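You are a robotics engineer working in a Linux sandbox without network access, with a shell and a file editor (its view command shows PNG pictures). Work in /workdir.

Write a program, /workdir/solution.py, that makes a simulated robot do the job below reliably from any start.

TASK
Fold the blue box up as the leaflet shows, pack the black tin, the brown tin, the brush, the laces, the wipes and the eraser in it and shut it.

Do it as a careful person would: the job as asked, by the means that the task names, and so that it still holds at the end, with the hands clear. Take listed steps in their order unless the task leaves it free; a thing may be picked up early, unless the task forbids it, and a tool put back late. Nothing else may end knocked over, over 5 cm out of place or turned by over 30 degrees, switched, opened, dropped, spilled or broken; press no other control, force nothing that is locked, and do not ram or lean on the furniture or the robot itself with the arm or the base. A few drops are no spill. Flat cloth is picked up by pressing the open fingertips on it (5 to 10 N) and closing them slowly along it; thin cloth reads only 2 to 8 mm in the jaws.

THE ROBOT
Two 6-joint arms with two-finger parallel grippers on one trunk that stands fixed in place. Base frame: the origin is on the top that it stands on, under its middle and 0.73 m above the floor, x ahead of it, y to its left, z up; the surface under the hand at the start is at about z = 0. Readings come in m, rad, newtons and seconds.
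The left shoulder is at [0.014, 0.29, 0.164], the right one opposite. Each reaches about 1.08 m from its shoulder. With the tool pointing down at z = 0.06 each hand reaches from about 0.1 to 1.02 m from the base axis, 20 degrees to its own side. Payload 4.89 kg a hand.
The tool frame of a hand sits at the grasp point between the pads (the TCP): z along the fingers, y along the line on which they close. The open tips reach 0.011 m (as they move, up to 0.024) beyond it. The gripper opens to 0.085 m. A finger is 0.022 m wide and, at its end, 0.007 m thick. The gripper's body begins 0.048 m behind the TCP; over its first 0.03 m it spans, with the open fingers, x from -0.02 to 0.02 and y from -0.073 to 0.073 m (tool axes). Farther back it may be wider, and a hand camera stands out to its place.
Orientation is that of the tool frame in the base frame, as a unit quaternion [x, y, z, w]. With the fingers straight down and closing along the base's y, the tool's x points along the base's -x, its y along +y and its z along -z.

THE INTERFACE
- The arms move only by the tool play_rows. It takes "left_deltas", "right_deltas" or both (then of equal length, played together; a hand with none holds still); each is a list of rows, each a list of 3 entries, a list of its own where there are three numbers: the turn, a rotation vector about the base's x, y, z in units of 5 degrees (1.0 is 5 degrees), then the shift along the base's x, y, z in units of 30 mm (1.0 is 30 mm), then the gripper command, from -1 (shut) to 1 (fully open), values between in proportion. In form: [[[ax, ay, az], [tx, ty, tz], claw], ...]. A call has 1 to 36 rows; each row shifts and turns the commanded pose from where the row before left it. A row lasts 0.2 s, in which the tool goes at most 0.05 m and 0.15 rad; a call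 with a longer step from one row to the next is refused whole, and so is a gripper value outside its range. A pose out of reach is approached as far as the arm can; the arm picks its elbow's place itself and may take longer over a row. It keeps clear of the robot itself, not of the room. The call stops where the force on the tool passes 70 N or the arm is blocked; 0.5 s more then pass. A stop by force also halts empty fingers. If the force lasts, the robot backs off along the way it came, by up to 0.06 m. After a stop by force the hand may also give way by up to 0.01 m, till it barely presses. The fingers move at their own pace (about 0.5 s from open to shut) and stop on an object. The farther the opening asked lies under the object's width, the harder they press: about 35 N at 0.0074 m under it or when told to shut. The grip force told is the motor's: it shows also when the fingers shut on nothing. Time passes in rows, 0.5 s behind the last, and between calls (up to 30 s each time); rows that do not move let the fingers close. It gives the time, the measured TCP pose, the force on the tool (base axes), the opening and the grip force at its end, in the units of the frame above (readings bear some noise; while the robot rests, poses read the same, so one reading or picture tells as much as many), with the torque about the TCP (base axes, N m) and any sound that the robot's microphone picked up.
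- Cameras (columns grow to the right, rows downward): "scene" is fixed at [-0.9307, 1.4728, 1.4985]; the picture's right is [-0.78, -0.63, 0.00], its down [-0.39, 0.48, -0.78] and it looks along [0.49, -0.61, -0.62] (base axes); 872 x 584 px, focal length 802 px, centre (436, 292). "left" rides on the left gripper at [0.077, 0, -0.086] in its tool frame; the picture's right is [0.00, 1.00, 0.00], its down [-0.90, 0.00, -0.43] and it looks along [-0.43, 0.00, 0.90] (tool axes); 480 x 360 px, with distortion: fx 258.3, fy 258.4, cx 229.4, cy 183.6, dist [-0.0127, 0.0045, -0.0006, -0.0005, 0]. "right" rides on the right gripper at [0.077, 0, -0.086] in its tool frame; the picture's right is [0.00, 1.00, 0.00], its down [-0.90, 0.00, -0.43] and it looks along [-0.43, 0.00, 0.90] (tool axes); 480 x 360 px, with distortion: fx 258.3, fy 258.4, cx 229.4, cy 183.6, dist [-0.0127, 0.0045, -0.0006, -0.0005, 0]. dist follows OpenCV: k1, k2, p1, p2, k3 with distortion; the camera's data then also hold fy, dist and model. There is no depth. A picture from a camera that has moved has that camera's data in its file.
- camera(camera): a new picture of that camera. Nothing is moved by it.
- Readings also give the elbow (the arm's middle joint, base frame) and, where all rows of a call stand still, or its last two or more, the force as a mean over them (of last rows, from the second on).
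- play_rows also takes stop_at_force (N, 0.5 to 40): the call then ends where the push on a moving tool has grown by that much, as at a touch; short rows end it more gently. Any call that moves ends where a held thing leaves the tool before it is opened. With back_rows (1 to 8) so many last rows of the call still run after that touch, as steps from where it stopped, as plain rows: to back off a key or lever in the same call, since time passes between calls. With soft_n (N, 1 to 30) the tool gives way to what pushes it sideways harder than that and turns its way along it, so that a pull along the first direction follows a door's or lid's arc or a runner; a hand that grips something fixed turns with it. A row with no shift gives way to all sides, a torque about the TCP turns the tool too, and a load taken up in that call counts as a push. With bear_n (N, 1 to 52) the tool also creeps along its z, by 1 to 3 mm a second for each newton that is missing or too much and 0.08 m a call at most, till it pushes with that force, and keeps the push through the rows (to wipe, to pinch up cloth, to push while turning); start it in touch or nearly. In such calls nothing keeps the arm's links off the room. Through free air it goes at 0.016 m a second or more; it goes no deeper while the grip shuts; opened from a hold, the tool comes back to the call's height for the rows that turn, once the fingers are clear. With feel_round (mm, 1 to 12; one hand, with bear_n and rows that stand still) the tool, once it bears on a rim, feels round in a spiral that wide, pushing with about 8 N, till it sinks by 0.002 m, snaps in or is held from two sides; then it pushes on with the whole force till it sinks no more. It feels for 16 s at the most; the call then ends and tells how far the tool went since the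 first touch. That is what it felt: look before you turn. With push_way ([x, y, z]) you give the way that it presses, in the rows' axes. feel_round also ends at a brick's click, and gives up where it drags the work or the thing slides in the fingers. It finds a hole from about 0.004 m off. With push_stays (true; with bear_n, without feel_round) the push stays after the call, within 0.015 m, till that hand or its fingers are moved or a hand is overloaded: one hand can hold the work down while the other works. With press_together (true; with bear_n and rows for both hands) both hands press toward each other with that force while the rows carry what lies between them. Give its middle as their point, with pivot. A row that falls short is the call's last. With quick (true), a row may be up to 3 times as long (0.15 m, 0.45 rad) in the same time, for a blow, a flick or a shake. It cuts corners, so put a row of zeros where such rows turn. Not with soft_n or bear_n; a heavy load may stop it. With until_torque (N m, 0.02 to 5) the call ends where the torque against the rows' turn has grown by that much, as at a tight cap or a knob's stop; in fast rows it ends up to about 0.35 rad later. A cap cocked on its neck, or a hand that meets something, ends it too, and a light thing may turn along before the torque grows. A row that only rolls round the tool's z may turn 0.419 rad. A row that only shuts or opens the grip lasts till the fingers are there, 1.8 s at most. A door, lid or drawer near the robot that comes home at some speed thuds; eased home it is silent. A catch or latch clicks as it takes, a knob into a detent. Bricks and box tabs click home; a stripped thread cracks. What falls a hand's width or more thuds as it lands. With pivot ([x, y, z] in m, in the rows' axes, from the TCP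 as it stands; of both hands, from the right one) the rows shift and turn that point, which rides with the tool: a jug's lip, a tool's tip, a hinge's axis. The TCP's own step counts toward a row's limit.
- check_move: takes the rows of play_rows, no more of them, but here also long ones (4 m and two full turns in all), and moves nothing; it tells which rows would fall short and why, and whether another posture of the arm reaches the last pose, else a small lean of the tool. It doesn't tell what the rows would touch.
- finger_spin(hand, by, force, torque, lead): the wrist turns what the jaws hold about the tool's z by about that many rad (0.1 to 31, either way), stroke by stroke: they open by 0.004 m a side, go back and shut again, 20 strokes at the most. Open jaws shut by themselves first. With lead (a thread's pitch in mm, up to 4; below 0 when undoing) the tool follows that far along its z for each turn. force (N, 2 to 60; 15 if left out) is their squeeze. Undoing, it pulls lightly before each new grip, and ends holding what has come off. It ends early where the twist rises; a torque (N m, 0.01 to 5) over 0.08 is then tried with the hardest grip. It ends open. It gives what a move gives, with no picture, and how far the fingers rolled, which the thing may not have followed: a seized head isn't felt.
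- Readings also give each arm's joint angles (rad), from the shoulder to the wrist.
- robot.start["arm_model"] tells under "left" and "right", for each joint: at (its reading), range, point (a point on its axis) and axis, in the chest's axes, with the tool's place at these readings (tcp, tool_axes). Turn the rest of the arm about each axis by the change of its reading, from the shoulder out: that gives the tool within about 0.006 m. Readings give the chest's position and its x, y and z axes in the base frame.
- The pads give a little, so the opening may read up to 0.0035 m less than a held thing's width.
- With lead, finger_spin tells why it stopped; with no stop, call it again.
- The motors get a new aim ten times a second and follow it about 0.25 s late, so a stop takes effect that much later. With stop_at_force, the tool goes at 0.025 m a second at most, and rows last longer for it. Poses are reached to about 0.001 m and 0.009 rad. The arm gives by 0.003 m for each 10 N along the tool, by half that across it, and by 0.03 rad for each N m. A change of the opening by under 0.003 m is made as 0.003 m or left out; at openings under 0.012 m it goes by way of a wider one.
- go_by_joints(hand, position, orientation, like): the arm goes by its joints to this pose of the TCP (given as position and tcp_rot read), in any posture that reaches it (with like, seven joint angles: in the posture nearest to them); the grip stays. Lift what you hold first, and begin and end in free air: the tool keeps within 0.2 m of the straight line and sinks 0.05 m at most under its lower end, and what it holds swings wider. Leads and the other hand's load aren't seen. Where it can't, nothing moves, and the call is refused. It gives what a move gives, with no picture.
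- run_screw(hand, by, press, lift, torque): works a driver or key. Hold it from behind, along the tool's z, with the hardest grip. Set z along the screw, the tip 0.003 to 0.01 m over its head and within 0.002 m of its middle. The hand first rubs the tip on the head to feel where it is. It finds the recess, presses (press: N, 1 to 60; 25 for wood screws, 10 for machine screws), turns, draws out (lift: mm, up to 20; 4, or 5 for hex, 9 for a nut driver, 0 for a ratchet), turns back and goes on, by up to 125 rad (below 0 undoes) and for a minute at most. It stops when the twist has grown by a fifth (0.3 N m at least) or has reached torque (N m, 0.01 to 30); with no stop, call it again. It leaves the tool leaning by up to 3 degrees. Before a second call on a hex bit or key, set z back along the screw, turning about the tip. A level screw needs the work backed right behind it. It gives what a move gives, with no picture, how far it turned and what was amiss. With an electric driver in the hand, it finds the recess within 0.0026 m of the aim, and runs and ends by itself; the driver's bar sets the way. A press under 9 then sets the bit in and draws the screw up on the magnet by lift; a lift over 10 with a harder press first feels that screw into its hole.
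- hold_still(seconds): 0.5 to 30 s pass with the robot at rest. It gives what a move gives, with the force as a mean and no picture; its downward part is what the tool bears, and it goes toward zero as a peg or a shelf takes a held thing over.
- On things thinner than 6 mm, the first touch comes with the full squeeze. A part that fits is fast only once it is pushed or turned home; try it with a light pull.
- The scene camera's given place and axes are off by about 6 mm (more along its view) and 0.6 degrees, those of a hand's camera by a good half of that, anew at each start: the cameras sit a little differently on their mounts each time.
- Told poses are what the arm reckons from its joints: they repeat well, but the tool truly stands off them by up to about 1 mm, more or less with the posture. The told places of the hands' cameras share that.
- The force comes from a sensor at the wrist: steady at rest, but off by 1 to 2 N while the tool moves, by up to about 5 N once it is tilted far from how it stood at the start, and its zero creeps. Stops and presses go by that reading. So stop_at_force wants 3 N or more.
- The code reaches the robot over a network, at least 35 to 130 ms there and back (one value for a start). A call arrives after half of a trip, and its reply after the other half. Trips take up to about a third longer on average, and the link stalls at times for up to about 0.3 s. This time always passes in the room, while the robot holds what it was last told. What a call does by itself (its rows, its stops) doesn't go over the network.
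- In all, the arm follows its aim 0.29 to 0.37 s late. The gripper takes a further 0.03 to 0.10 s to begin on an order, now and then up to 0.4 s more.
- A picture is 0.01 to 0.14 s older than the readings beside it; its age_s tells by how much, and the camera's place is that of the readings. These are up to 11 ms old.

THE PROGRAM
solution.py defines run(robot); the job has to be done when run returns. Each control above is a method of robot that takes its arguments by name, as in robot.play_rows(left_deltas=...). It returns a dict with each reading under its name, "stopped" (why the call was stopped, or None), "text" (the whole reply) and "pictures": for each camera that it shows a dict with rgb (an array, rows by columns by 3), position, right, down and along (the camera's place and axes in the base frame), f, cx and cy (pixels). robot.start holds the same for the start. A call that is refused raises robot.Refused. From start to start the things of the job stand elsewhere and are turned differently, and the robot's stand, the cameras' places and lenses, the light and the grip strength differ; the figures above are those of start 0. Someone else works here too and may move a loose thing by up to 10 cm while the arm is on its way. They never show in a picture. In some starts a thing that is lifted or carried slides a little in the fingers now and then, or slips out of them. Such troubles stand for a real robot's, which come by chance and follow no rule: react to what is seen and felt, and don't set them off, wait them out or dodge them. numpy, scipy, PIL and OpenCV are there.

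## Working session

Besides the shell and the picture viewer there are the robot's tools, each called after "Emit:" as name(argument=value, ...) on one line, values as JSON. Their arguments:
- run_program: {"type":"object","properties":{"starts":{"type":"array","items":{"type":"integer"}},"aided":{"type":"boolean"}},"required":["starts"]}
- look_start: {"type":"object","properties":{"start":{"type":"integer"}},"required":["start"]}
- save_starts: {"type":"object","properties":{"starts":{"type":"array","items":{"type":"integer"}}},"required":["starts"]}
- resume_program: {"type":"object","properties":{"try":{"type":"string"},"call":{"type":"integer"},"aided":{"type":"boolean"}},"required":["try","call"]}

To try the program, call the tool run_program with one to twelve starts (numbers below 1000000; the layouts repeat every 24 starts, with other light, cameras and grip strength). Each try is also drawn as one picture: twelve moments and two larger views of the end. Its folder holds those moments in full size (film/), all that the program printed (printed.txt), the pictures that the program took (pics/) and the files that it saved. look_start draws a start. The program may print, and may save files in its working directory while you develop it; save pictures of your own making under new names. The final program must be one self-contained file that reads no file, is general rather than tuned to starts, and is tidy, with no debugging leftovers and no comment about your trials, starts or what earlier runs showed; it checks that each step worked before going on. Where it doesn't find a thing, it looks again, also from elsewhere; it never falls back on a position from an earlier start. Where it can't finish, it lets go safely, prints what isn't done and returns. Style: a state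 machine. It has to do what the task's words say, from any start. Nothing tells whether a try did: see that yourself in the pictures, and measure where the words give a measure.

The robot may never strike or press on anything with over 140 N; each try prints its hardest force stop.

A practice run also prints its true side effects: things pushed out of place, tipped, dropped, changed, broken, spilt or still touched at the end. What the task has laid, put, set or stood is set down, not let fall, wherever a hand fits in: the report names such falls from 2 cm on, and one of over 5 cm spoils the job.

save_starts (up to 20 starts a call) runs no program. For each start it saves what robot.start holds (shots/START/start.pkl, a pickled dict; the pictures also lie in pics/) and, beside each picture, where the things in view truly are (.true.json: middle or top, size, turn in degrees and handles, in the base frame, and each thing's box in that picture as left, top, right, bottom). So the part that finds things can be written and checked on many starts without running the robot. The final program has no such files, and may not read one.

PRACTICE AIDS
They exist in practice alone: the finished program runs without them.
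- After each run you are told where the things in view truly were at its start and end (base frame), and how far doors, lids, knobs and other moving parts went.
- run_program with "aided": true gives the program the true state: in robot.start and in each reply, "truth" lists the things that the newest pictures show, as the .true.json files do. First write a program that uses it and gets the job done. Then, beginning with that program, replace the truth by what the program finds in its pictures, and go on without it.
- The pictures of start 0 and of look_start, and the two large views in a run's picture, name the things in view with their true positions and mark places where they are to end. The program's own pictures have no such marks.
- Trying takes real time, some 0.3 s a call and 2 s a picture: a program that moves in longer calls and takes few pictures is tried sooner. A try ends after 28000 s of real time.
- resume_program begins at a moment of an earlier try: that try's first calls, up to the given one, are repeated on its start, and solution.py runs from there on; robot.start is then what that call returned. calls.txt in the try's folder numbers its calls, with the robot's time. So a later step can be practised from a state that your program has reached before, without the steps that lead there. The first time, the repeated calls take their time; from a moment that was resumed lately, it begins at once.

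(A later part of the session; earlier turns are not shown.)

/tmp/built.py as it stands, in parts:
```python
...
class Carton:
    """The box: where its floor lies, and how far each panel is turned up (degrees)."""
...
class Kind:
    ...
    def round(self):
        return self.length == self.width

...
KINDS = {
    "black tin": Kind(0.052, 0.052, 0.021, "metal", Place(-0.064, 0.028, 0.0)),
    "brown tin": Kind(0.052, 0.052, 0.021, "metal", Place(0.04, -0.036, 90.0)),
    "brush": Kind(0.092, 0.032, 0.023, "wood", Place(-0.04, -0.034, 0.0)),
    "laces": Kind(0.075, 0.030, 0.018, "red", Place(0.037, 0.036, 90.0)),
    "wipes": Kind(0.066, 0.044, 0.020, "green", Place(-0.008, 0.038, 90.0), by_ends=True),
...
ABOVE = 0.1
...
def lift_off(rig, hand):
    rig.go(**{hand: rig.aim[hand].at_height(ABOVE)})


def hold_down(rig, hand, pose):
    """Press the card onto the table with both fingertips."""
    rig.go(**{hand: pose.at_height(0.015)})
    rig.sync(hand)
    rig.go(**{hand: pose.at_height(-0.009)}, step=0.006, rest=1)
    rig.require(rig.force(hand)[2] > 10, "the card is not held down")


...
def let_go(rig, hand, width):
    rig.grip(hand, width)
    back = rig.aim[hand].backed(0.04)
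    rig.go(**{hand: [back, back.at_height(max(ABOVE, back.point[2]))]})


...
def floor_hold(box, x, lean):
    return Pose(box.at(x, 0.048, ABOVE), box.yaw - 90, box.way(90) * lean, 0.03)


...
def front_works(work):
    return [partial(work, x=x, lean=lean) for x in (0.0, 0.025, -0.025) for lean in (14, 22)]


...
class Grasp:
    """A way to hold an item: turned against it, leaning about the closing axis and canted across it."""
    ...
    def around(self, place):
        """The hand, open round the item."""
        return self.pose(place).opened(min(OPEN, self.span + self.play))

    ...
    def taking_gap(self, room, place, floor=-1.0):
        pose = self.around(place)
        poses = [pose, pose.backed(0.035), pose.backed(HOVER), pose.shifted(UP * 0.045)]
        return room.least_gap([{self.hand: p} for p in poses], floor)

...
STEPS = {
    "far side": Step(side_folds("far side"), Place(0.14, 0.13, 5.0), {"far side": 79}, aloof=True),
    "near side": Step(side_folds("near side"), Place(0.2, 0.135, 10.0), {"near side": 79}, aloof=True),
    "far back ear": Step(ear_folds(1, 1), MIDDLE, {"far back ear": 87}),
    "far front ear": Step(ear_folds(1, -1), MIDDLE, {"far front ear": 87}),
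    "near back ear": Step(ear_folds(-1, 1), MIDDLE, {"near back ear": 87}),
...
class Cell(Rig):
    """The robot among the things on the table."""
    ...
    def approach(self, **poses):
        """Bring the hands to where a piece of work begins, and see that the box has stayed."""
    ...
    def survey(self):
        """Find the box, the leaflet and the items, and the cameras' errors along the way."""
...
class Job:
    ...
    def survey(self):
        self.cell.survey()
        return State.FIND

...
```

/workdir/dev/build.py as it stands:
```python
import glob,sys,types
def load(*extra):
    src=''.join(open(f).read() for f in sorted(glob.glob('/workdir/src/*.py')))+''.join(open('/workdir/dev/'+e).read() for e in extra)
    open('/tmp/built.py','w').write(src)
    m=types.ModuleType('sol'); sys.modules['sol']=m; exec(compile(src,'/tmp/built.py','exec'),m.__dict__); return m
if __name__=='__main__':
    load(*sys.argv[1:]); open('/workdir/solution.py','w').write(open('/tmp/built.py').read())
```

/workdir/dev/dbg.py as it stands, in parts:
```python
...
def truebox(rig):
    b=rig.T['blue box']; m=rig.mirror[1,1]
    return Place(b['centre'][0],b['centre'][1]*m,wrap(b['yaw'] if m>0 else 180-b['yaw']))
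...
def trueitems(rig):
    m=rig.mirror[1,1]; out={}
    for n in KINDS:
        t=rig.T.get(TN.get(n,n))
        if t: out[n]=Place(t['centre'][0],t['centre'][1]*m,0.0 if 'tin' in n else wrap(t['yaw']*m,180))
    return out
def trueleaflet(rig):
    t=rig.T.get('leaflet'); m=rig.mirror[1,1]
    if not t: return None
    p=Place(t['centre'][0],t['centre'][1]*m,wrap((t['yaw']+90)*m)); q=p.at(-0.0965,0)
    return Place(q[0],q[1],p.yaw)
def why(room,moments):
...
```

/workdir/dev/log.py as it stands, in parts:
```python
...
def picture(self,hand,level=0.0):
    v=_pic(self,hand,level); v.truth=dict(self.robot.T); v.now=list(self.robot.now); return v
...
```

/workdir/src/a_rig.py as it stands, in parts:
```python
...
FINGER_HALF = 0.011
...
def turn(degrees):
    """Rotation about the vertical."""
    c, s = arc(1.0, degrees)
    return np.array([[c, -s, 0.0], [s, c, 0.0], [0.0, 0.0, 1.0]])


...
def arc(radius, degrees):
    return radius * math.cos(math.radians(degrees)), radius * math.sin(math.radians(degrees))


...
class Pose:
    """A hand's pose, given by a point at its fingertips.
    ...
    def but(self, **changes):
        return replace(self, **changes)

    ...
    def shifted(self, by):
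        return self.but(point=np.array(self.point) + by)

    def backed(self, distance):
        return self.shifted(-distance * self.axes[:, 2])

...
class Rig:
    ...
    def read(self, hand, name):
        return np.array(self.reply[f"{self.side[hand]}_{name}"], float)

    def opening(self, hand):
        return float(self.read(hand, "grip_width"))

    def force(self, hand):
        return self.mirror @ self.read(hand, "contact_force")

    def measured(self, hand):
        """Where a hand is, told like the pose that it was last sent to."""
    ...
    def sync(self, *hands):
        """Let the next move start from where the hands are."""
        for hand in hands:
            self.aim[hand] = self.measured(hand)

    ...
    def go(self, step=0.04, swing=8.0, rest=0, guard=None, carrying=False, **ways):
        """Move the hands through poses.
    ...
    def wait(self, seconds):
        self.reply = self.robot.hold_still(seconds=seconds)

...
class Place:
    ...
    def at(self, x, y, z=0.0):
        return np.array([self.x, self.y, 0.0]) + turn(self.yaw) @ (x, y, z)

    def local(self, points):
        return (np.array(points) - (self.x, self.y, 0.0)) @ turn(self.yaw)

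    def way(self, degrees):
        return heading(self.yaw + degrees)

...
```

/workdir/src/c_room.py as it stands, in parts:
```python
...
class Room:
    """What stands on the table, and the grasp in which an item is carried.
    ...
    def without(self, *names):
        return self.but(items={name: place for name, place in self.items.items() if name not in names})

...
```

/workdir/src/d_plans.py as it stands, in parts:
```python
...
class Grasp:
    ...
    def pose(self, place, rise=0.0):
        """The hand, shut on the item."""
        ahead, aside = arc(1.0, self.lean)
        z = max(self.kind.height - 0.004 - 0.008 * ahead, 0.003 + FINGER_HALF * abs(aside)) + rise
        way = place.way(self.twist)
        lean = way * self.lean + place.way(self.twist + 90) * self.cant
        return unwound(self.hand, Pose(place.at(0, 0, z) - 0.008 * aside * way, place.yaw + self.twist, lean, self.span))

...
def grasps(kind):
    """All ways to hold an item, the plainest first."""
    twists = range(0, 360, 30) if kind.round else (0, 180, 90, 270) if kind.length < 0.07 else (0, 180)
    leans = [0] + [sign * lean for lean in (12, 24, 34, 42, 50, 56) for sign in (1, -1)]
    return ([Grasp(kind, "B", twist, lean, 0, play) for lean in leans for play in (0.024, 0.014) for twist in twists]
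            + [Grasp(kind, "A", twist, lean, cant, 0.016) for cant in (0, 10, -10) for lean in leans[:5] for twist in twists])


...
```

```bash
cd /workdir && cat > /tmp/t10.py <<'EOF'
import sys,time,pickle; sys.path.insert(0,'/workdir/dev')
import build,data,numpy as np,cv2
S=build.load('dbg.py')
r=data.R(data.survey(6)[1]); l=S.trueleaflet(r); c=S.Carton(S.truebox(r)); room=S.Room(l,c,S.trueitems(r)); p=room.items['brush']; print(room.items)
for rm in (room.without('brush'),room.but(items={})):
  res=[]
  for tw in (0,180):
    for lean in range(-56,57,8):
        for cant in range(-24,25,4):
            g=S.Grasp(S.KINDS['brush'],'B',tw,lean,cant,.016); res.append((g.taking_gap(rm,p),tw,lean,cant,g))
  for cmax in (0,8,12,16,20,24):
    b=max([x for x in res if abs(x[3])<=cmax],key=lambda x:x[0]); q=b[4].around(p)
    print(cmax,b[:4],S.why(rm,[{'B':x} for x in (q,q.backed(.035),q.backed(.075),q.shifted(S.UP*.045))]))
EOF
python /tmp/t10.py
```

```text
{'black tin': Place(x=0.035, y=np.float64(-0.136), yaw=0.0), 'brown tin': Place(x=0.24, y=np.float64(-0.32), yaw=0.0), 'brush': Place(x=0.126, y=np.float64(-0.299), yaw=np.float64(-20.0)), 'laces': Place(x=0.365, y=np.float64(-0.105), yaw=np.float64(-35.0)), 'wipes': Place(x=0.175, y=np.float64(-0.162), yaw=np.float64(19.0)), 'eraser': Place(x=0.269, y=np.float64(-0.21), yaw=np.float64(75.0))}
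0 (-0.006551425552703251, 0, 56, 0) (-0.0066, 'B', 'own arm', 0, 4)
8 (0.009193455664391358, 180, -40, -8) (0.0092, 'B', 'room10', 0, 4)
12 (0.013964768288123666, 180, -32, -12) (0.014, 'B', 'own arm', 3, 4)
16 (0.022306396862211086, 180, -32, -16) (0.0223, 'B', 'room10', 0, 4)
20 (0.031087141056980377, 180, -24, -20) (0.0311, 'B', 'table', 0, 4)
24 (0.031087141056980377, 180, -24, -20) (0.0311, 'B', 'table', 0, 4)
0 (-0.003784511041272296, 180, -48, 0) (-0.0038, 'B', 'reach', 2, 4)
8 (0.01107800388400424, 180, -48, -8) (0.0111, 'B', 'table', 0, 4)
12 (0.0224206711300394, 180, -40, -12) (0.0224, 'B', 'own arm', 3, 4)
16 (0.026953877455118486, 180, -32, -16) (0.027, 'B', 'own arm', 3, 4)
20 (0.031087141056980377, 180, -24, -20) (0.0311, 'B', 'table', 0, 4)
24 (0.031087141056980377, 180, -24, -20) (0.0311, 'B', 'table', 0, 4)
```

```bash
cd /workdir && python - <<'EOF'
p='src/d_plans.py'; s=open(p).read()
s=s.replace('''    return ([Grasp(kind, "B", twist, lean, 0, play) for lean in leans for play in (0.024, 0.014) for twist in twists]
            + [Grasp(kind, "A", twist, lean, cant, 0.016) for cant in (0, 10, -10) for lean in leans[:5] for twist in twists])
''','''    awkward = [("B", 12), ("B", -12), ("A", 0), ("A", 10), ("A", -10), ("B", 20), ("B", -20)]
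    return ([Grasp(kind, "B", twist, lean, 0, play) for lean in leans for play in (0.024, 0.014) for twist in twists]
            + [Grasp(kind, hand, twist, lean, cant, 0.016) for hand, cant in awkward for lean in leans[:9] for twist in twists])
''')
s=s.replace('''        z = max(self.kind.height - 0.004 - 0.008 * ahead, 0.003 + FINGER_HALF * abs(aside)) + rise
''','''        droop = FINGER_HALF * abs(aside) + (self.span + self.play) / 2 * abs(arc(1.0, self.cant)[1])
        z = max(self.kind.height - 0.004 - 0.008 * ahead, 0.003 + droop) + rise
''')
open(p,'w').write(s)
EOF
python /tmp/t6.py "[6,12,8,21]"; python dev/sim.py "[6,12]"; python dev/build.py dbg.py log.py
```

```text
6 far 0.45 black tin:B0/0/0 brush:B0/42/20 laces:B0/0/0 wipes:B0/0/0 eraser:B0/0/0  | pack [0, 12, 0, 0, 0, 0] 8s
12 far 0.45 brown tin:B0/0/0 brush:B0/0/0 laces:B180/12/20 wipes:B0/0/0 eraser:B0/0/0  | pack [12, 0, 0, 0, 0, 0] 7s
8 far 0.45 black tin:B0/0/0 brown tin:B30/0/0 brush:B0/24/0 laces:B0/12/0 wipes:B0/0/0 eraser:B0/34/0  | pack [0, 0, 0, 0, 0, 12] 6s
21 far 0.32 black tin:B0/0/0 brush:B0/12/0  | pack [0, 0, 12, 24, -24, 24] 4s
The box is folded, packed and shut.
6 left [] calls 388 rows 3254 25s
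The box is folded, packed and shut.
12 left [] calls 377 rows 3237 22s
```

Emit:
run_program(starts=[0], aided=true)

```text
start 0: the program ran to its end; ended at 1310 s after 738 calls; force stops 0; side effects: none; picture: runs/057_start0/film.png
truly, at the start (base frame, m): blue box middle [0.109, 0.234, 0.002], turned -3.0 degrees; black tin middle [0.142, -0.034, 0.011], turned 91.0 degrees; brown tin middle [0.181, -0.202, 0.011], turned 78.0 degrees; brush middle [0.04, -0.164, 0.012], turned 104.0 degrees; laces middle [0.312, 0.073, 0.009], turned -51.0 degrees; wipes middle [0.165, -0.287, 0.01], turned 71.0 degrees; eraser middle [0.246, -0.071, 0.009], turned 2.0 degrees; leaflet middle [0.596, 0.155, 0.133], turned -93.0 degrees; finished boot middle [0.637, -0.36, 0.045], turned -82.0 degrees; blue box right front ear middle [0.237, 0.115, 0.002], turned to -0.0 degrees (shut 90.0, open 0.0)
truly, at the end (base frame, m): blue box wall top middle [0.219, -0.174, 0.056], turned to 73.4 degrees (shut 90.0, open 0.0); blue box front wall middle [0.219, -0.178, 0.028], turned to 89.7 degrees (shut 90.0, open 0.0); blue box inner wall middle [0.219, -0.171, 0.03], turned to 105.5 degrees (shut 90.0, open 0.0); blue box lid flap middle [0.219, -0.166, 0.03], turned to 86.7 degrees (shut 90.0, open 0.0); blue box lid middle [0.22, -0.084, 0.053], turned to 93.1 degrees (shut 90.0, open 0.0); blue box right lid wing middle [0.321, -0.087, 0.033], turned to 92.3 degrees (shut 90.0, open 0.0); blue box right side middle [0.326, -0.091, 0.028], turned to 89.4 degrees (shut 90.0, open 0.0); blue box left lid wing middle [0.118, -0.086, 0.033], turned to 90.6 degrees (shut 90.0, open 0.0); blue box left side middle [0.113, -0.09, 0.028], turned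 to 89.4 degrees (shut 90.0, open 0.0); blue box back wall middle [0.22, -0.003, 0.028], turned to 87.7 degrees (shut 90.0, open 0.0); leaflet middle [0.596, 0.155, 0.133], turned -93.0 degrees; finished boot middle [0.637, -0.36, 0.045], turned -82.0 degrees
truly, parts that move: blue box right front ear turns from 90 (shut) to 0 (open) degrees: -0 at the start, -0 to 146.2 on the way, 89.6 at the end; blue box right side turns from 90 (shut) to 0 (open) degrees: 0 at the start, 0 to 133.9 on the way, 89.4 at the end; blue box right back ear turns from 90 (shut) to 0 (open) degrees: 0 at the start, 0 to 145.1 on the way, 89.7 at the end; blue box front wall turns from 90 (shut) to 0 (open) degrees: -0 at the start, -0.1 to 90.6 on the way, 89.7 at the end; blue box wall top turns from 90 (shut) to 0 (open) degrees: -0 at the start, -2.7 to 81.6 on the way, 73.4 at the end; blue box inner wall turns from 90 (shut) to 0 (open) degrees: -0 at the start, -0 to 122.2 on the way, 105.5 at the end; blue box left front ear turns from 90 (shut) to 0 (open) degrees: -0 at the start, -0 to 147.7 on the way, 89.6 at the end; blue box left side turns from 90 (shut) to 0 (open) degrees: 0 at the start, 0 to 131.9 on the way, 89.4 at the end
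,14.9 share 0.89 err(0.3 -0.0 -0.1) | 15.0 0 FW:89.6 IW:100.8 LBE:88 LFE:89.6 LS:88.8 RBE:85.5 RFE:89.6 RS:88.8 WT:78.2
[508 t894] fold far wing
    call 527 play_rows stopped in row 3 (left hand): the held thing left the tool; the commanded pose is now the measured one None
    look 199,-60,15.0 share 0.86 err(-0.2 -0.0 0.0) | 15.0 0 FW:89.6 IW:100.9 LBE:88 LFE:89.6 LS:88.7 RBE:85.4 RFE:89.6 RW:93.7 RS:88.7 WT:78.2
[538 t955] fold near wing
    call 557 play_rows stopped in row 3 (right hand): the held thing left the tool; the commanded pose is now the measured one None
    look 204,-58,15.1 share 0.80 err(1.1 -0.4 0.1) | 15.0 0 FW:89.6 IW:100.9 LBE:87.9 LFE:89.6 LW:91.9 LS:88.7 RBE:85.4 RFE:89.6 RW:93.7 RS:88.7 WT:78.2
[568 t1015] slide flap
    look 220,-90,0.1 share 0.81 err(0.0 0.1 0.1) | 0.0 0 FW:89.6 IW:102.8 LBE:87.9 LFE:89.6 LW:91.9 LS:88.7 RBE:85.4 RFE:89.6 RW:93.7 RS:88.7 WT:76.2
[587 t1042] fold flap
    call 606 play_rows stopped in row 3 (right hand): the held thing left the tool; the commanded pose is now the measured one None
    look 219,-90,-0.1 share 0.88 err(0.5 -0.4 -0.1) | 0.0 0 FW:89.6 IW:102.9 LBE:87.9 LFE:89.6 LW:91.8 LS:88.6 FLAP:58.2 RBE:85.3 RFE:89.6 RW:93.6 RS:88.6 WT:76.1
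[617 t1094] pack black tin
    see black tin score 0.91 off(0.0 0.2 0.0) err(0.7 0.7 0.0)
    see black tin score 0.91 off(0.5 1.8 0.0) err(1.0 1.5 0.0)
[630 t1116] pack brown tin
    see brown tin score 0.89 off(0.1 0.0 0.0) err(1.1 1.3 0.0)
    see brown tin score 0.87 off(0.3 0.6 0.0) err(-0.3 1.1 0.0)
[643 t1137] pack brush
    see brush score 0.62 off(-1.1 2.2 -0.6) err(-1.1 2.5 -0.8)
    see brush score 0.83 off(2.2 0.7 0.1) err(0.6 0.4 -1.0)
[656 t1158] pack laces
    see laces score 0.76 off(0.4 -0.4 0.0) err(0.6 0.5 0.0)
    see laces score 0.86 off(0.0 0.8 0.1) err(-0.5 0.3 0.0)
[669 t1180] pack wipes
    see wipes score 0.76 off(-0.3 0.0 0.0) err(-0.6 0.1 -0.2)
    see wipes score 0.88 off(0.7 -0.3 -0.5) err(0.2 0.3 -0.6)
[682 t1199] pack eraser
    see eraser score 0.89 off(-0.4 0.1 0.6) err(-0.4 0.4 0.0)
    see eraser score 0.94 off(1.0 0.8 0.1) err(-0.5 0.2 0.0)
[695 t1220] fold lid
    call 723 play_rows stopped in row 8 (left hand): the held thing left the tool; the commanded pose is now the measured one None
    look 220,-91,-0.4 share 0.86 err(0.1 0.1 -0.4) | 0.0 0 BW:87.7 FW:89.7 IW:105.5 LBE:89.7 LFE:89.6 LW:90.6 LS:89.4 LID:93.1 FLAP:86.7 RBE:89.7 RFE:89.6 RW:92.3 RS:89.4 WT:73.4
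[736 t1307] leave lid
The box is folded, packed and shut.
```

```bash
cd /workdir && grep -v "left the tool" runs/057_start0/printed.txt | head -62 | cut -c1-190
```

```text
[0 t0] survey 
    box err(1.3 -0.4 0.1) leaflet [ 0.502  0.165 -4.   ] {'laces': 1, 'wipes': 1, 'eraser': 1, 'brush': 1, 'black tin': 1, 'brown tin': 1}
[30 t45] find 
[30 t45] plan 
[30 t45] park far side
    see black tin score 0.92 off(-0.1 0.7 0.0) err(0.0 1.4 0.0)
    see black tin score 0.92 off(0.6 0.8 0.0) err(0.6 0.8 0.0)
[43 t87] park far side
    see brown tin score 0.90 off(0.2 1.0 0.0) err(1.0 0.8 0.0)
[50 t99] recover brown tin
    look 110,234,-3.0 share 0.99 err(1.1 -0.2 -0.0) | -3.0 0 
[77 t134] plan brown tin
[77 t134] park far side
    see brown tin score 0.89 off(0.5 0.0 0.0) err(0.2 1.1 0.0)
[86 t166] recover brown tin
    look 110,234,-3.0 share 0.99 err(0.9 -0.0 0.0) | -3.0 0 
[113 t200] plan brown tin
[113 t200] park far side
    see laces score 0.71 off(-0.4 0.0 -0.2) err(0.2 0.9 0.1)
    see laces score 0.76 off(0.5 0.8 0.5) err(0.5 0.8 0.5)
[126 t236] park far side
    see wipes score 0.76 off(-0.4 0.3 0.0) err(0.0 1.5 -0.0)
    see wipes score 0.76 off(-0.8 0.3 -0.2) err(0.2 0.3 -0.2)
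[139 t258] park far side
    see eraser score 0.91 off(0.0 0.0 0.0) err(0.3 1.0 0.2)
[148 t273] recover eraser
    look 110,234,-3.0 share 0.99 err(1.1 -0.4 0.0) | -3.0 0 
[181 t314] plan eraser
[181 t314] park far side
    see eraser score 0.91 off(-0.3 0.4 -0.2) err(0.9 0.9 -0.3)
    see eraser score 0.90 off(0.0 0.3 -0.6) err(0.0 0.3 -0.6)
[194 t350] fold far side
    look 109,234,-2.9 share 0.99 err(-0.3 -0.1 0.1) | -3.0 0 RS:78.9
[224 t416] slide near side
    look 200,136,9.6 share 1.00 err(-0.2 0.6 -0.4) | 10.0 0 RS:78.9
[243 t443] fold near side
    look 203,137,9.5 share 0.99 err(0.8 1.0 -0.5) | 10.0 0 LS:77.5 RS:78.8
[273 t505] slide far back ear
    look 200,16,7.7 share 1.00 err(0.3 0.8 -0.3) | 8.0 0 LS:77.3 RS:78.9
[296 t540] fold far back ear
    look 201,16,7.8 share 0.95 err(-0.1 1.0 -0.2) | 8.0 0 LS:77.2 RBE:85.8 RS:79.2
[321 t580] fold far front ear
    look 201,16,7.8 share 0.93 err(0.3 0.9 -0.2) | 8.0 0 LS:77.1 RBE:85.8 RFE:86.2 RS:79.4
[346 t619] fold near back ear
    look 202,14,7.0 share 0.91 err(0.5 0.2 0.0) | 7.0 0 LBE:88.2 LS:77.9 RBE:85.6 RFE:86 RS:79.2
[371 t662] fold near front ear
    look 203,15,7.6 share 0.87 err(0.2 0.4 -0.4) | 8.0 0 LBE:88.2 LFE:87.3 LS:78.1 RBE:85.6 RFE:86 RS:79
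[396 t703] fold inner wall
    look 203,16,7.5 share 0.86 err(0.4 0.2 -0.5) | 8.0 0 FW:1 IW:58.4 LBE:88.2 LFE:87.2 LS:78 RBE:85.6 RFE:85.9 RS:79 WT:1.4
[426 t756] fold front wall
    look 204,17,7.5 share 0.87 err(0.8 0.8 -0.5) | 8.0 0 FW:50.6 IW:26.1 LBE:88.1 LFE:87.2 LS:77.8 RBE:85.5 RFE:86.1 RS:78.6 WT:1
[453 t803] fold tabs
    look 206,16,6.5 share 0.86 err(0.3 -0.7 -0.5) | 7.0 0 FW:89.5 IW:99.1 LBE:88 LFE:89.6 LS:88.8 RBE:85.5 RFE:89.6 RS:88.8 WT:80
[489 t867] slide far wing
    look 199,-60,14.9 share 0.89 err(0.3 -0.0 -0.1) | 15.0 0 FW:89.6 IW:100.8 LBE:88 LFE:89.6 LS:88.8 RBE:85.5 RFE:89.6 RS:88.8 WT:78.2
[508 t894] fold far wing
    look 199,-60,15.0 share 0.86 err(-0.2 -0.0 0.0) | 15.0 0 FW:89.6 IW:100.9 LBE:88 LFE:89.6 LS:88.7 RBE:85.4 RFE:89.6 RW:93.7 RS:88.7 WT:78.2
[538 t955] fold near wing
    look 204,-58,15.1 share 0.80 err(1.1 -0.4 0.1) | 15.0 0 FW:89.6 IW:100.9 LBE:87.9 LFE:89.6 LW:91.9 LS:88.7 RBE:85.4 RFE:89.6 RW:93.7 RS:88.7 WT:78.2
[568 t1015] slide flap
    look 220,-90,0.1 share 0.81 err(0.0 0.1 0.1) | 0.0 0 FW:89.6 IW:102.8 LBE:87.9 LFE:89.6 LW:91.9 LS:88.7 RBE:85.4 RFE:89.6 RW:93.7 RS:88.7 WT:76.2
[587 t1042] fold flap
```

View /workdir/runs/057_start0/film.png

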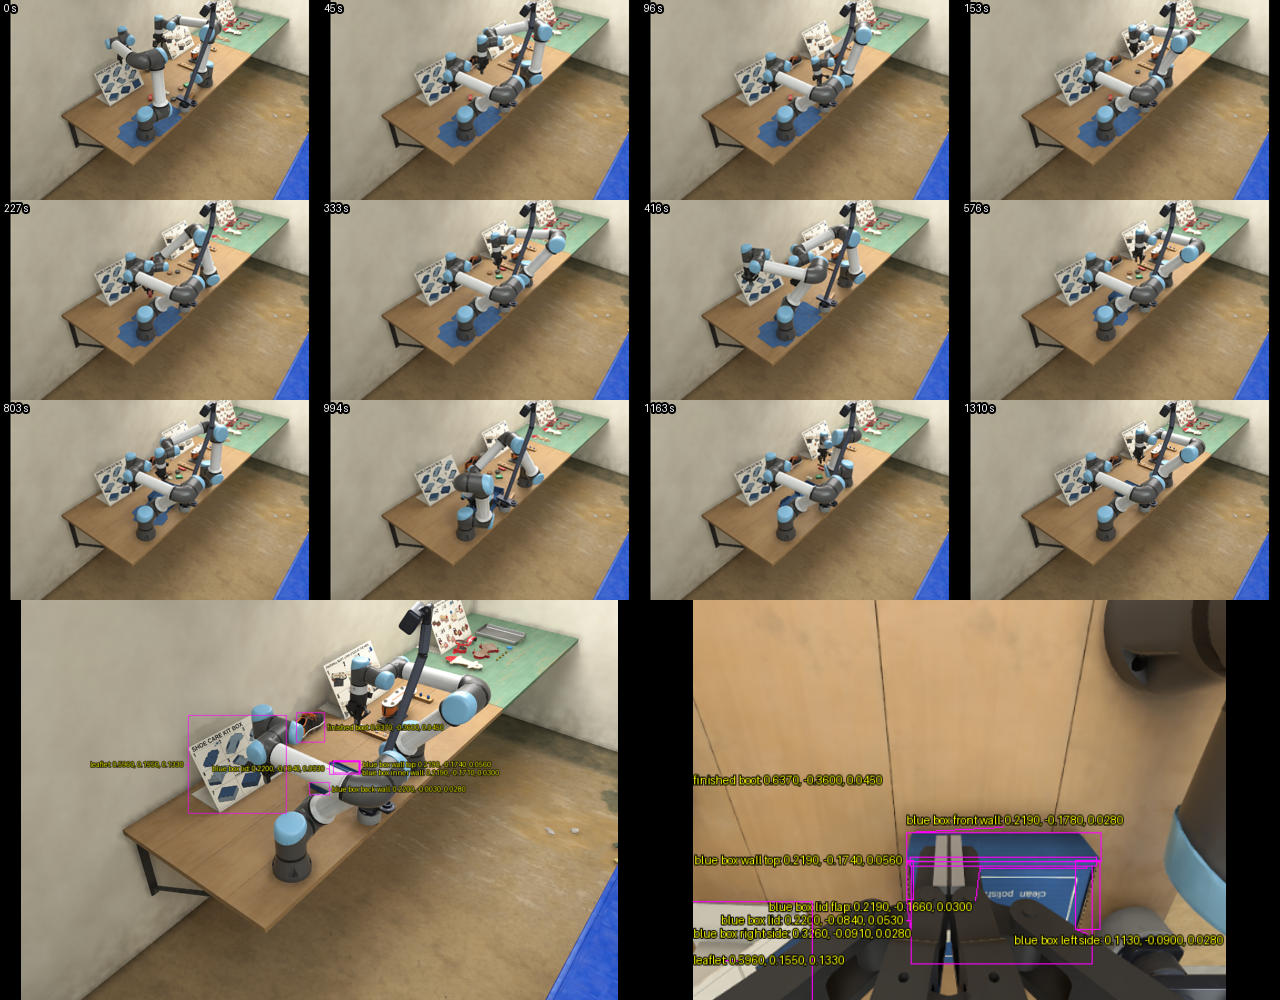

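```bash
cd /workdir && grep "  call" runs/057_start0/printed.txt | cut -c1-150 | sed 's/; the commanded pose is now the measured one//'; ls -la --time-style=full-iso runs/057_start0 | cut -c30-; cat dev/e27.py dev/e28.py dev/e29.py; grep -l "65\|inner edge" dev/e4*.py
```

```text
    call 50 play_rows stopped in row 3 (right hand): the held thing left the tool None
    call 86 play_rows stopped in row 10 (right hand): the held thing left the tool None
    call 148 play_rows stopped in row 4 (right hand): the held thing left the tool None
    call 213 play_rows stopped in row 3 (left hand): the held thing left the tool None
    call 262 play_rows stopped in row 3 (right hand): the held thing left the tool None
    call 415 play_rows stopped in row 3 (left hand): the held thing left the tool None
    call 442 play_rows stopped in row 3 (left hand): the held thing left the tool None
    call 472 play_rows stopped in row 3 (left hand): the held thing left the tool None
    call 475 play_rows stopped in row 14 (right hand): the held thing left the tool click, click
    call 527 play_rows stopped in row 3 (left hand): the held thing left the tool None
    call 557 play_rows stopped in row 3 (right hand): the held thing left the tool None
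    call 606 play_rows stopped in row 3 (right hand): the held thing left the tool None
    call 723 play_rows stopped in row 8 (left hand): the held thing left the tool None

 4096 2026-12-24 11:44:04.713002144 +0000 .
 4096 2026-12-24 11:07:10.829101567 +0000 ..
16082 1970-01-01 00:00:00.000000000 +0000 calls.txt
 4096 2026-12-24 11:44:04.637002147 +0000 film
11526 1970-01-01 00:00:00.000000000 +0000 film.png
85926 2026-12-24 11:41:52.437008084 +0000 log.pkl
12288 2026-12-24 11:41:49.630408832 +0000 pics
 6821 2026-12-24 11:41:52.393008086 +0000 printed.txt
23460 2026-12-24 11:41:52.397812548 +0000 saved.pkl
96593 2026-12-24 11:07:10.833253514 +0000 solution.py
def chain(rig):
    T=rig.T; a=0; p=np.array([-0.0865,0.0015]); out=[]
    for n,L in (('front wall',0.053),('wall top',0.007),('inner wall',0.05)):
        a+=T['blue box '+n]['now']; p=p+np.array([-arc(L,a)[0],arc(L,a)[1]]); out.append(np.round(p*1000,1))
    print('      chain',*out,'dir %.0f'%a)
def run(robot):
    rig=Rig(robot,True); snap(rig); box=truebox(rig)
    rig.go(A=rig.aim['A'].at_height(0.02)); 
    hold(rig,'A',Pose(box.at(0,0.05,0),box.yaw-90,box.way(90)*14,0.03))
    X=0; W=0.03
    P=lambda p,**k:rig.go(B=p,**k)
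    q=lambda y,z,w=W:Pose(box.at(X,y,z),box.yaw,(0,0,0),w,(0,w/2))
    P([q(-0.165,0.15),q(-0.165,0.085)]); rig.sync('B')
    P([q(-0.10,0.088),q(-0.075,0.088),q(-0.064,0.078),q(-0.061,0.066)],step=0.008,rest=1); show(rig,box,'up','B')
    for y,z in((-0.061,0.05),(-0.061,0.04),(-0.061,0.032)):
        P(q(y,z),step=0.005,rest=2); show(rig,box,(y,z),'B'); chain(rig)
    for w,z in ((0.026,0.03),(0.022,0.028),(0.018,0.026),(0.014,0.024),(0.010,0.022),(0,0.022)):
        P(Pose(box.at(X,-0.0895 if w>0.01 else -0.083-w/2,z),box.yaw,(0,0,0),w,(0,-w/2)),step=0.004,rest=3); show(rig,box,w,'B'); chain(rig)
    see(rig,'scene','B')
def chain(rig):
    T=rig.T; a=0; p=np.array([-0.0865,0.0015]); out=[]
    for n,L in (('front wall',0.053),('wall top',0.007),('inner wall',0.05)):
        a+=T['blue box '+n]['now']; p=p+np.array([-arc(L,a)[0],arc(L,a)[1]]); out.append(np.round(p*1000,1))
    print('      chain',*out,'dir %.0f'%a)
def run(robot):
    rig=Rig(robot,True); snap(rig); box=truebox(rig)
    rig.aim['B']=Pose(box.at(0,-0.083,0.022),box.yaw,(0,0,0),0)
    rig.go(A=rig.aim['A'].at_height(0.12)); show(rig,box,'A up')
    for z in (0.017,0.012,0.007):
        rig.go(B=rig.aim['B'].at_height(z),step=0.002,rest=2); show(rig,box,z,'B'); chain(rig)
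    rig.go(B=rig.aim['B'].like(rig.aim['B'].but(width=0.009)),rest=2)
    rig.go(B=rig.aim['B'].at_height(0.02),step=0.004,rest=2);show(rig,box,'loose','B'); chain(rig)
    p=lambda z:Pose(box.at(0.075,-0.083,z),box.yaw-180,box.way(0)*20,0)
    rig.go(A=[Pose(box.at(0.13,0.06,0.12),box.yaw-180),p(0.10),p(0.066)]); rig.sync('A')
    for z in (0.058,0.054,0.05,0.046,0.042):
        rig.go(A=p(z),step=0.003,rest=2); show(rig,box,z); chain(rig)
    rig.go(A=p(0.12)); show(rig,box,'off'); chain(rig)
    rig.go(B=rig.aim['B'].like(rig.aim['B'].but(width=0.03)),rest=2); rig.go(B=rig.aim['B'].at_height(0.13))
    see(rig,'scene','B')
def run(robot):
    rig=Rig(robot,True); snap(rig); box=truebox(rig)
    p=lambda z,x=0.075,y=-0.083:Pose(box.at(x,y,z),box.yaw-180,box.way(0)*20,0)
    rig.aim['A']=p(0.05)
    rig.go(A=p(0.046),step=0.003,rest=2); print(rig.reply['text']); print([k for k in rig.reply])
    rig.go(A=p(0.12))
    rig.go(B=rig.aim['B'].like(rig.aim['B'].but(width=0.03)),rest=2); rig.go(B=[rig.aim['B'].at_height(0.13),Pose((0.25,-0.25,0.15),90)])
    for x in (-0.06,0.0):
        q=lambda z:Pose(box.at(x,-0.076,z),box.yaw-180,(0,0,0),0)
        rig.go(A=[q(0.1),q(0.065)]); rig.sync('A')
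        for z in (0.05,0.044,0.04):
            rig.go(A=q(z),step=0.003,rest=2); show(rig,box,z,'A')
        rig.go(A=q(0.1)); show(rig,box,'off','')
dev/e40.py
dev/e41.py
dev/e42.py
dev/e44.py
dev/e45.py
```

```bash
cd /workdir && cat > dev/resume.py <<'EOF'
import sys,glob,pickle,numpy as np
# usage: resume.py RUN CALL [STOP_AFTER] -> dev/cfg.py
run=glob.glob('/workdir/runs/%s*'%sys.argv[1])[0]; D=pickle.load(open(run+'/saved.pkl','rb'))
if len(sys.argv)<3: print({n:d['left'][:1] for n,d in D.items()}); sys.exit()
def pl(x):
    if isinstance(x,dict): return {k:pl(v) for k,v in x.items()}
    if isinstance(x,(list,tuple,np.ndarray)): return [pl(v) for v in x]
    return x.item() if isinstance(x,np.generic) else x
open('/workdir/dev/cfg.py','w').write('RESUME=(%s,%r)\nSTOP_AFTER=%r\n'%(sys.argv[2],pl(D[int(sys.argv[2])]),sys.argv[3] if len(sys.argv)>3 else None))
EOF
python dev/resume.py 057 453 tabs
cat > dev/x1.py <<'EOF'
Cell.glance=lambda self,hands:[self.picture(h) for h in hands]
def ch(rig,box,tag,hands='AB'):
    if isinstance(rig,Rehearsal): return
    T=rig.robot.T; a=[T['blue box '+n]['now'] for n in('front wall','wall top','inner wall')]
    print('   ',tag,'FW %.0f WT %.0f IW %.0f'%tuple(a),*['%s %s F%s w%.4f'%(h,np.round(box.local(rig.measured(h).point)*1000,1),np.round(turn(-box.yaw)@rig.force(h)),rig.opening(h)) for h in hands])
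def lock_front_wall(rig, box, x, lean):
    def inner(y, z):
        return Pose(box.at(-0.02, y, z), box.yaw, width=0.03, offset=(0.0, 0.015))
    def outer(width, y, z):
        return Pose(box.at(-0.02, y, z), box.yaw, width=width, offset=(0.0, -width / 2))
    def press(z,y=-0.083):
        return Pose(box.at(0.075, y, z), box.yaw - 180, box.way(0) * 20)
    hold = floor_hold(box, x, lean)
    rig.approach(A=hold, B=inner(-0.165, 0.14))
    hold_down(rig, "A", hold)
    rig.go(B=inner(-0.165, 0.085))
    rig.sync("B")
    rig.go(B=[inner(-0.1, 0.088), inner(-0.075, 0.088), inner(-0.064, 0.078), inner(-0.061, 0.066)], step=0.008); ch(rig,box,'over','B')
    for z in (.056,.048,.04,.032): rig.go(B=inner(-0.061, z), step=0.004, rest=1); ch(rig,box,z,'B')
    for width in (0.026, 0.022, 0.018, 0.0145, 0.011):
        rig.go(B=outer(width, max(-0.0895, -0.083 - width / 2), 0.017 + width / 2), step=0.004, rest=3); ch(rig,box,width,'B')
    lift_off(rig, "A")
    rig.go(A=[Pose(box.at(0.1, 0.06, ABOVE), box.yaw - 180), press(ABOVE), press(0.066)])
    rig.sync("A")
    for z in (.055,.05,.046,.043): rig.go(A=press(z), step=0.002, rest=2); ch(rig,box,z)
    rig.go(A=press(.065)); ch(rig,box,'off')
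    rig.go(A=press(.065,-.075)); rig.sync("A")
    for z in (.05,.046,.043,.04): rig.go(A=press(z,-.075), step=0.002, rest=2); ch(rig,box,z)
    rig.wait(8); ch(rig,box,'dwell')
    lift_off(rig, "A")
    let_go(rig, "B", 0.03); ch(rig,box,'end','')
STEPS['tabs']=replace(STEPS['tabs'],variants=front_works(lock_front_wall))
EOF
python dev/build.py dbg.py log.py cfg.py x1.py
```

```text
(no output)
```

Emit:
resume_program(try="057_start0", call=453, aided=true)

```text
start 0: the program ran to its end; ended at 894 s after 47 calls; force stops 0; side effects: none; picture: runs/058_start0/film.png
truly, at the start (base frame, m): blue box middle [0.109, 0.234, 0.002], turned -3.0 degrees; black tin middle [0.142, -0.034, 0.011], turned 91.0 degrees; brown tin middle [0.181, -0.202, 0.011], turned 78.0 degrees; brush middle [0.04, -0.164, 0.012], turned 104.0 degrees; laces middle [0.312, 0.073, 0.009], turned -51.0 degrees; wipes middle [0.165, -0.287, 0.01], turned 71.0 degrees; eraser middle [0.246, -0.071, 0.009], turned 2.0 degrees; leaflet middle [0.596, 0.155, 0.133], turned -93.0 degrees; finished boot middle [0.637, -0.36, 0.045], turned -82.0 degrees; blue box right front ear middle [0.237, 0.115, 0.002], turned to -0.0 degrees (shut 90.0, open 0.0)
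truly, at the end (base frame, m): blue box middle [0.21, 0.011, 0.002], turned 2.0 degrees; black tin middle [0.365, -0.405, 0.011], turned 92.0 degrees; blue box inside top [0.21, 0.012, 0.003], turned 2.0 degrees; brown tin middle [0.414, -0.339, 0.011], turned 72.0 degrees; brush middle [0.04, -0.164, 0.012], turned 104.0 degrees; laces middle [0.365, -0.48, 0.009], turned 0.0 degrees; wipes middle [0.304, -0.345, 0.01], turned 45.0 degrees; eraser middle [0.365, -0.27, 0.009], turned 0.0 degrees; blue box inner wall middle [0.212, -0.084, 0.058], turned to 70.9 degrees (shut 90.0, open 0.0); blue box left back ear middle [0.125, 0.093, 0.033], turned to 87.6 degrees (shut 90.0, open 0.0); blue box right back ear middle [0.29, 0.098, 0.033], turned to 85.1 degrees (shut 90.0, open 0.0); blue box left side middle [0.098, 0.008, 0.028], turned to 79.4 degrees (shut 90.0, open 0.0); blue box wall top middle [0.213, -0.108, 0.047], turned to 38.8 degrees (shut 90.0, open 0.0); blue box right side middle [0.321, 0.014, 0.028], turned to 79.7 degrees (shut 90.0, open 0.0); blue box left front ear middle [0.129, -0.077, 0.033], turned to 86.2 degrees (shut 90.0, open 0.0); blue box back wall middle [0.207, 0.124, 0.002], turned to 0.0 degrees (shut 90.0, open 0.0)
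truly, parts that move: blue box right front ear turns from 90 (shut) to 0 (open) degrees: -0 at the start, -0 to 146.2 on the way, 85.6 at the end; blue box right side turns from 90 (shut) to 0 (open) degrees: 0 at the start, 0 to 133.9 on the way, 79.7 at the end; blue box right back ear turns from 90 (shut) to 0 (open) degrees: 0 at the start, 0 to 145.1 on the way, 85.1 at the end; blue box front wall turns from 90 (shut) to 0 (open) degrees: -0 at the start, -0.1 to 90.7 on the way, 52.1 at the end; blue box wall top turns from 90 (shut) to 0 (open) degrees: -0 at the start, -2.7 to 70.2 on the way, 38.8 at the end; blue box inner wall turns from 90 (shut) to 0 (open) degrees: -0 at the start, -0 to 122.6 on the way, 70.9 at the end; blue box left front ear turns from 90 (shut) to 0 (open) degrees: -0 at the start, -0 to 147.7 on the way, 86.2 at the end; blue box left side turns from 90 (shut) to 0 (open) degrees: 0 at the start, 0 to 131.9 on the way, 79.4 at the end
[453 t803] plan 
[453 t803] fold tabs
    over FW 90 WT 8 IW 73 B [-19.2 -59.4  66.8] F[0. 0. 4.] w0.0301
    0.056 FW 89 WT 9 IW 86 B [-18.9 -58.6  59.4] F[-1.  1. 10.] w0.0304
    0.048 FW 91 WT 9 IW 92 B [-18.9 -57.5  55.4] F[-3.  1. 19.] w0.0316
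    0.04 FW 91 WT 10 IW 102 B [-19.  -57.8  49.7] F[-3.  1. 25.] w0.0325
    0.032 FW 90 WT 15 IW 109 B [-18.8 -57.8  43.4] F[-4. -1. 33.] w0.0335
    0.026 FW 91 WT 20 IW 111 B [-18.6 -87.3  40.6] F[-4. -4. 31.] w0.0304
    0.022 FW 90 WT 31 IW 112 B [-18.2 -88.1  35.2] F[-2. -2. 21.] w0.0236
    0.018 FW 90 WT 37 IW 116 B [-18.1 -87.7  31.8] F[-1. -3. 16.] w0.0205
    0.0145 FW 90 WT 42 IW 122 B [-18.3 -88.3  28.2] F[ 0. -1. 12.] w0.0161
    0.011 FW 90 WT 48 IW 123 B [-18.2 -87.9  26.6] F[ 0. -3. 13.] w0.0133
    call 473 play_rows stopped in row 3 (left hand): the held thing left the tool; the commanded pose is now the measured one None
    0.055 FW 90 WT 52 IW 121 A [ 75.9 -83.6  62.6] F[-3.  1. 21.] w0.0000 B [-18.2 -88.2  25.4] F[ 0. -1. -0.] w0.0124
    call 477 play_rows stopped in row 5 (right hand): the held thing left the tool; the commanded pose is now the measured one None
    0.05 FW 90 WT 70 IW 105 A [ 76.3 -84.3  61.1] F[-3.  5. 32.] w0.0000 B [-18.2 -88.4  25.8] F[-1. -3. -0.] w0.0121
    0.046 FW 90 WT 70 IW 105 A [ 76.5 -84.8  61. ] F[-4.  6. 40.] w0.0000 B [-18.1 -88.3  25.7] F[-0. -2. -0.] w0.0124
    0.043 FW 90 WT 70 IW 105 A [ 76.5 -84.9  60.7] F[-5.  6. 48.] w0.0000 B [-17.9 -88.4  25.9] F[ 0. -2. -0.] w0.0124
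    off FW 90 WT 68 IW 108 A [ 74.3 -83.4  64.5] F[ 0. -0.  0.] w0.0000 B [-18.3 -87.9  26.1] F[-1. -0.  0.] w0.0115
    0.05 FW 90 WT 68 IW 107 A [ 74.8 -75.7  55. ] F[-4.  3. 18.] w0.0000 B [-18.2 -88.3  26. ] F[-0. -2.  0.] w0.0115
    0.046 FW 90 WT 70 IW 106 A [ 75.  -75.9  54.8] F[-5.  4. 25.] w0.0000 B [-18.1 -88.3  26. ] F[-0. -2. -0.] w0.0115
    0.043 FW 90 WT 70 IW 106 A [ 75.2 -76.2  54.7] F[-7.  5. 34.] w0.0000 B [-17.9 -88.4  26. ] F[ 1. -2. -0.] w0.0121
    0.04 FW 90 WT 70 IW 106 A [ 75.6 -76.9  54.7] F[-8.  7. 42.] w0.0000 B [-17.7 -88.4  26. ] F[ 2. -3. -0.] w0.0121
    dwell FW 90 WT 70 IW 106 A [ 76.3 -77.6  54.6] F[-6.  5. 41.] w0.0000 B [-17.2 -88.5  25.5] F[ 3. -2. -0.] w0.0124
    end FW 85 WT 45 IW 84
    look 210,11,1.4 share 0.76 err(-0.0 -0.4 -0.6) | 2.0 0 FW:52.1 IW:70.9 LBE:87.6 LFE:86.2 LS:79.4 RBE:85.1 RFE:85.6 RW:0.6 RS:79.7 WT:38.8
```

```bash
cd /workdir
cat > dev/x1.py <<'EOF'
Cell.glance=lambda self,hands:[self.picture(h) for h in hands]
def ch(rig,box,tag,hands='AB'):
    if isinstance(rig,Rehearsal): return
    T=rig.T=rig.robot.T; a=[T['blue box '+n]['now'] for n in('front wall','wall top','inner wall')]; t=truebox(rig)
    print('   ',tag,'FW %.0f WT %.0f IW %.0f'%tuple(a),'box %.0f %.0f %.0f'%((t.x-box.x)*1e3,(t.y-box.y)*1e3,t.yaw-box.yaw),*['%s %s F%s w%.4f'%(h,np.round(box.local(rig.measured(h).point)*1000,1),np.round(turn(-box.yaw)@rig.force(h)),rig.opening(h)) for h in hands])
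EOF
cat > dev/x2.py <<'EOF'
def lock_front_wall(rig, box, x, lean):
    def inner(y, z):
        return Pose(box.at(-0.02, y, z), box.yaw, width=0.03, offset=(0.0, 0.015))
    def outer(width, y, z):
        return Pose(box.at(-0.02, y, z), box.yaw, width=width, offset=(0.0, -width / 2))
    def press(z,y=-0.081):
        return Pose(box.at(0.075, y, z), box.yaw - 180, box.way(0) * 20)
    hold = floor_hold(box, x, lean)
    rig.approach(A=hold, B=inner(-0.165, 0.14))
    hold_down(rig, "A", hold)
    rig.go(B=inner(-0.165, 0.085))
    rig.sync("B")
    rig.go(B=[inner(-0.1, 0.088), inner(-0.075, 0.088), inner(-0.064, 0.078), inner(-0.061, 0.066)], step=0.008)
    rig.go(B=inner(-0.061, .032), step=0.004, rest=2); ch(rig,box,'down','B')
    for width in (0.026, 0.022):
        rig.go(B=outer(width, -0.0895, 0.017 + width / 2), step=0.004, rest=3); ch(rig,box,width,'B')
    lift_off(rig, "A")
    rig.go(A=[Pose(box.at(0.1, 0.06, ABOVE), box.yaw - 180), press(ABOVE), press(0.072)])
    rig.sync("A"); ch(rig,box,'ready')
    for z in (.058,.053,.049,.046,.043): rig.go(A=press(z), step=0.002, rest=2); ch(rig,box,z,'A')
    rig.wait(8); ch(rig,box,'dwell')
    rig.go(A=press(.068)); ch(rig,box,'off')
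    for width in (0.018, 0.014, 0.007):
        rig.go(B=outer(width, max(-0.0895, -0.083 - width / 2), 0.017 + width / 2), step=0.004, rest=3); ch(rig,box,width,'B')
    for z in (.053,.049,.046,.043): rig.go(A=press(z), step=0.002, rest=2); ch(rig,box,z)
    lift_off(rig, "A"); ch(rig,box,'off','B')
    let_go(rig, "B", 0.03); ch(rig,box,'end','')
STEPS['tabs']=replace(STEPS['tabs'],variants=front_works(lock_front_wall))
EOF
python dev/build.py dbg.py log.py cfg.py x1.py x2.py
```

```text
(no output)
```

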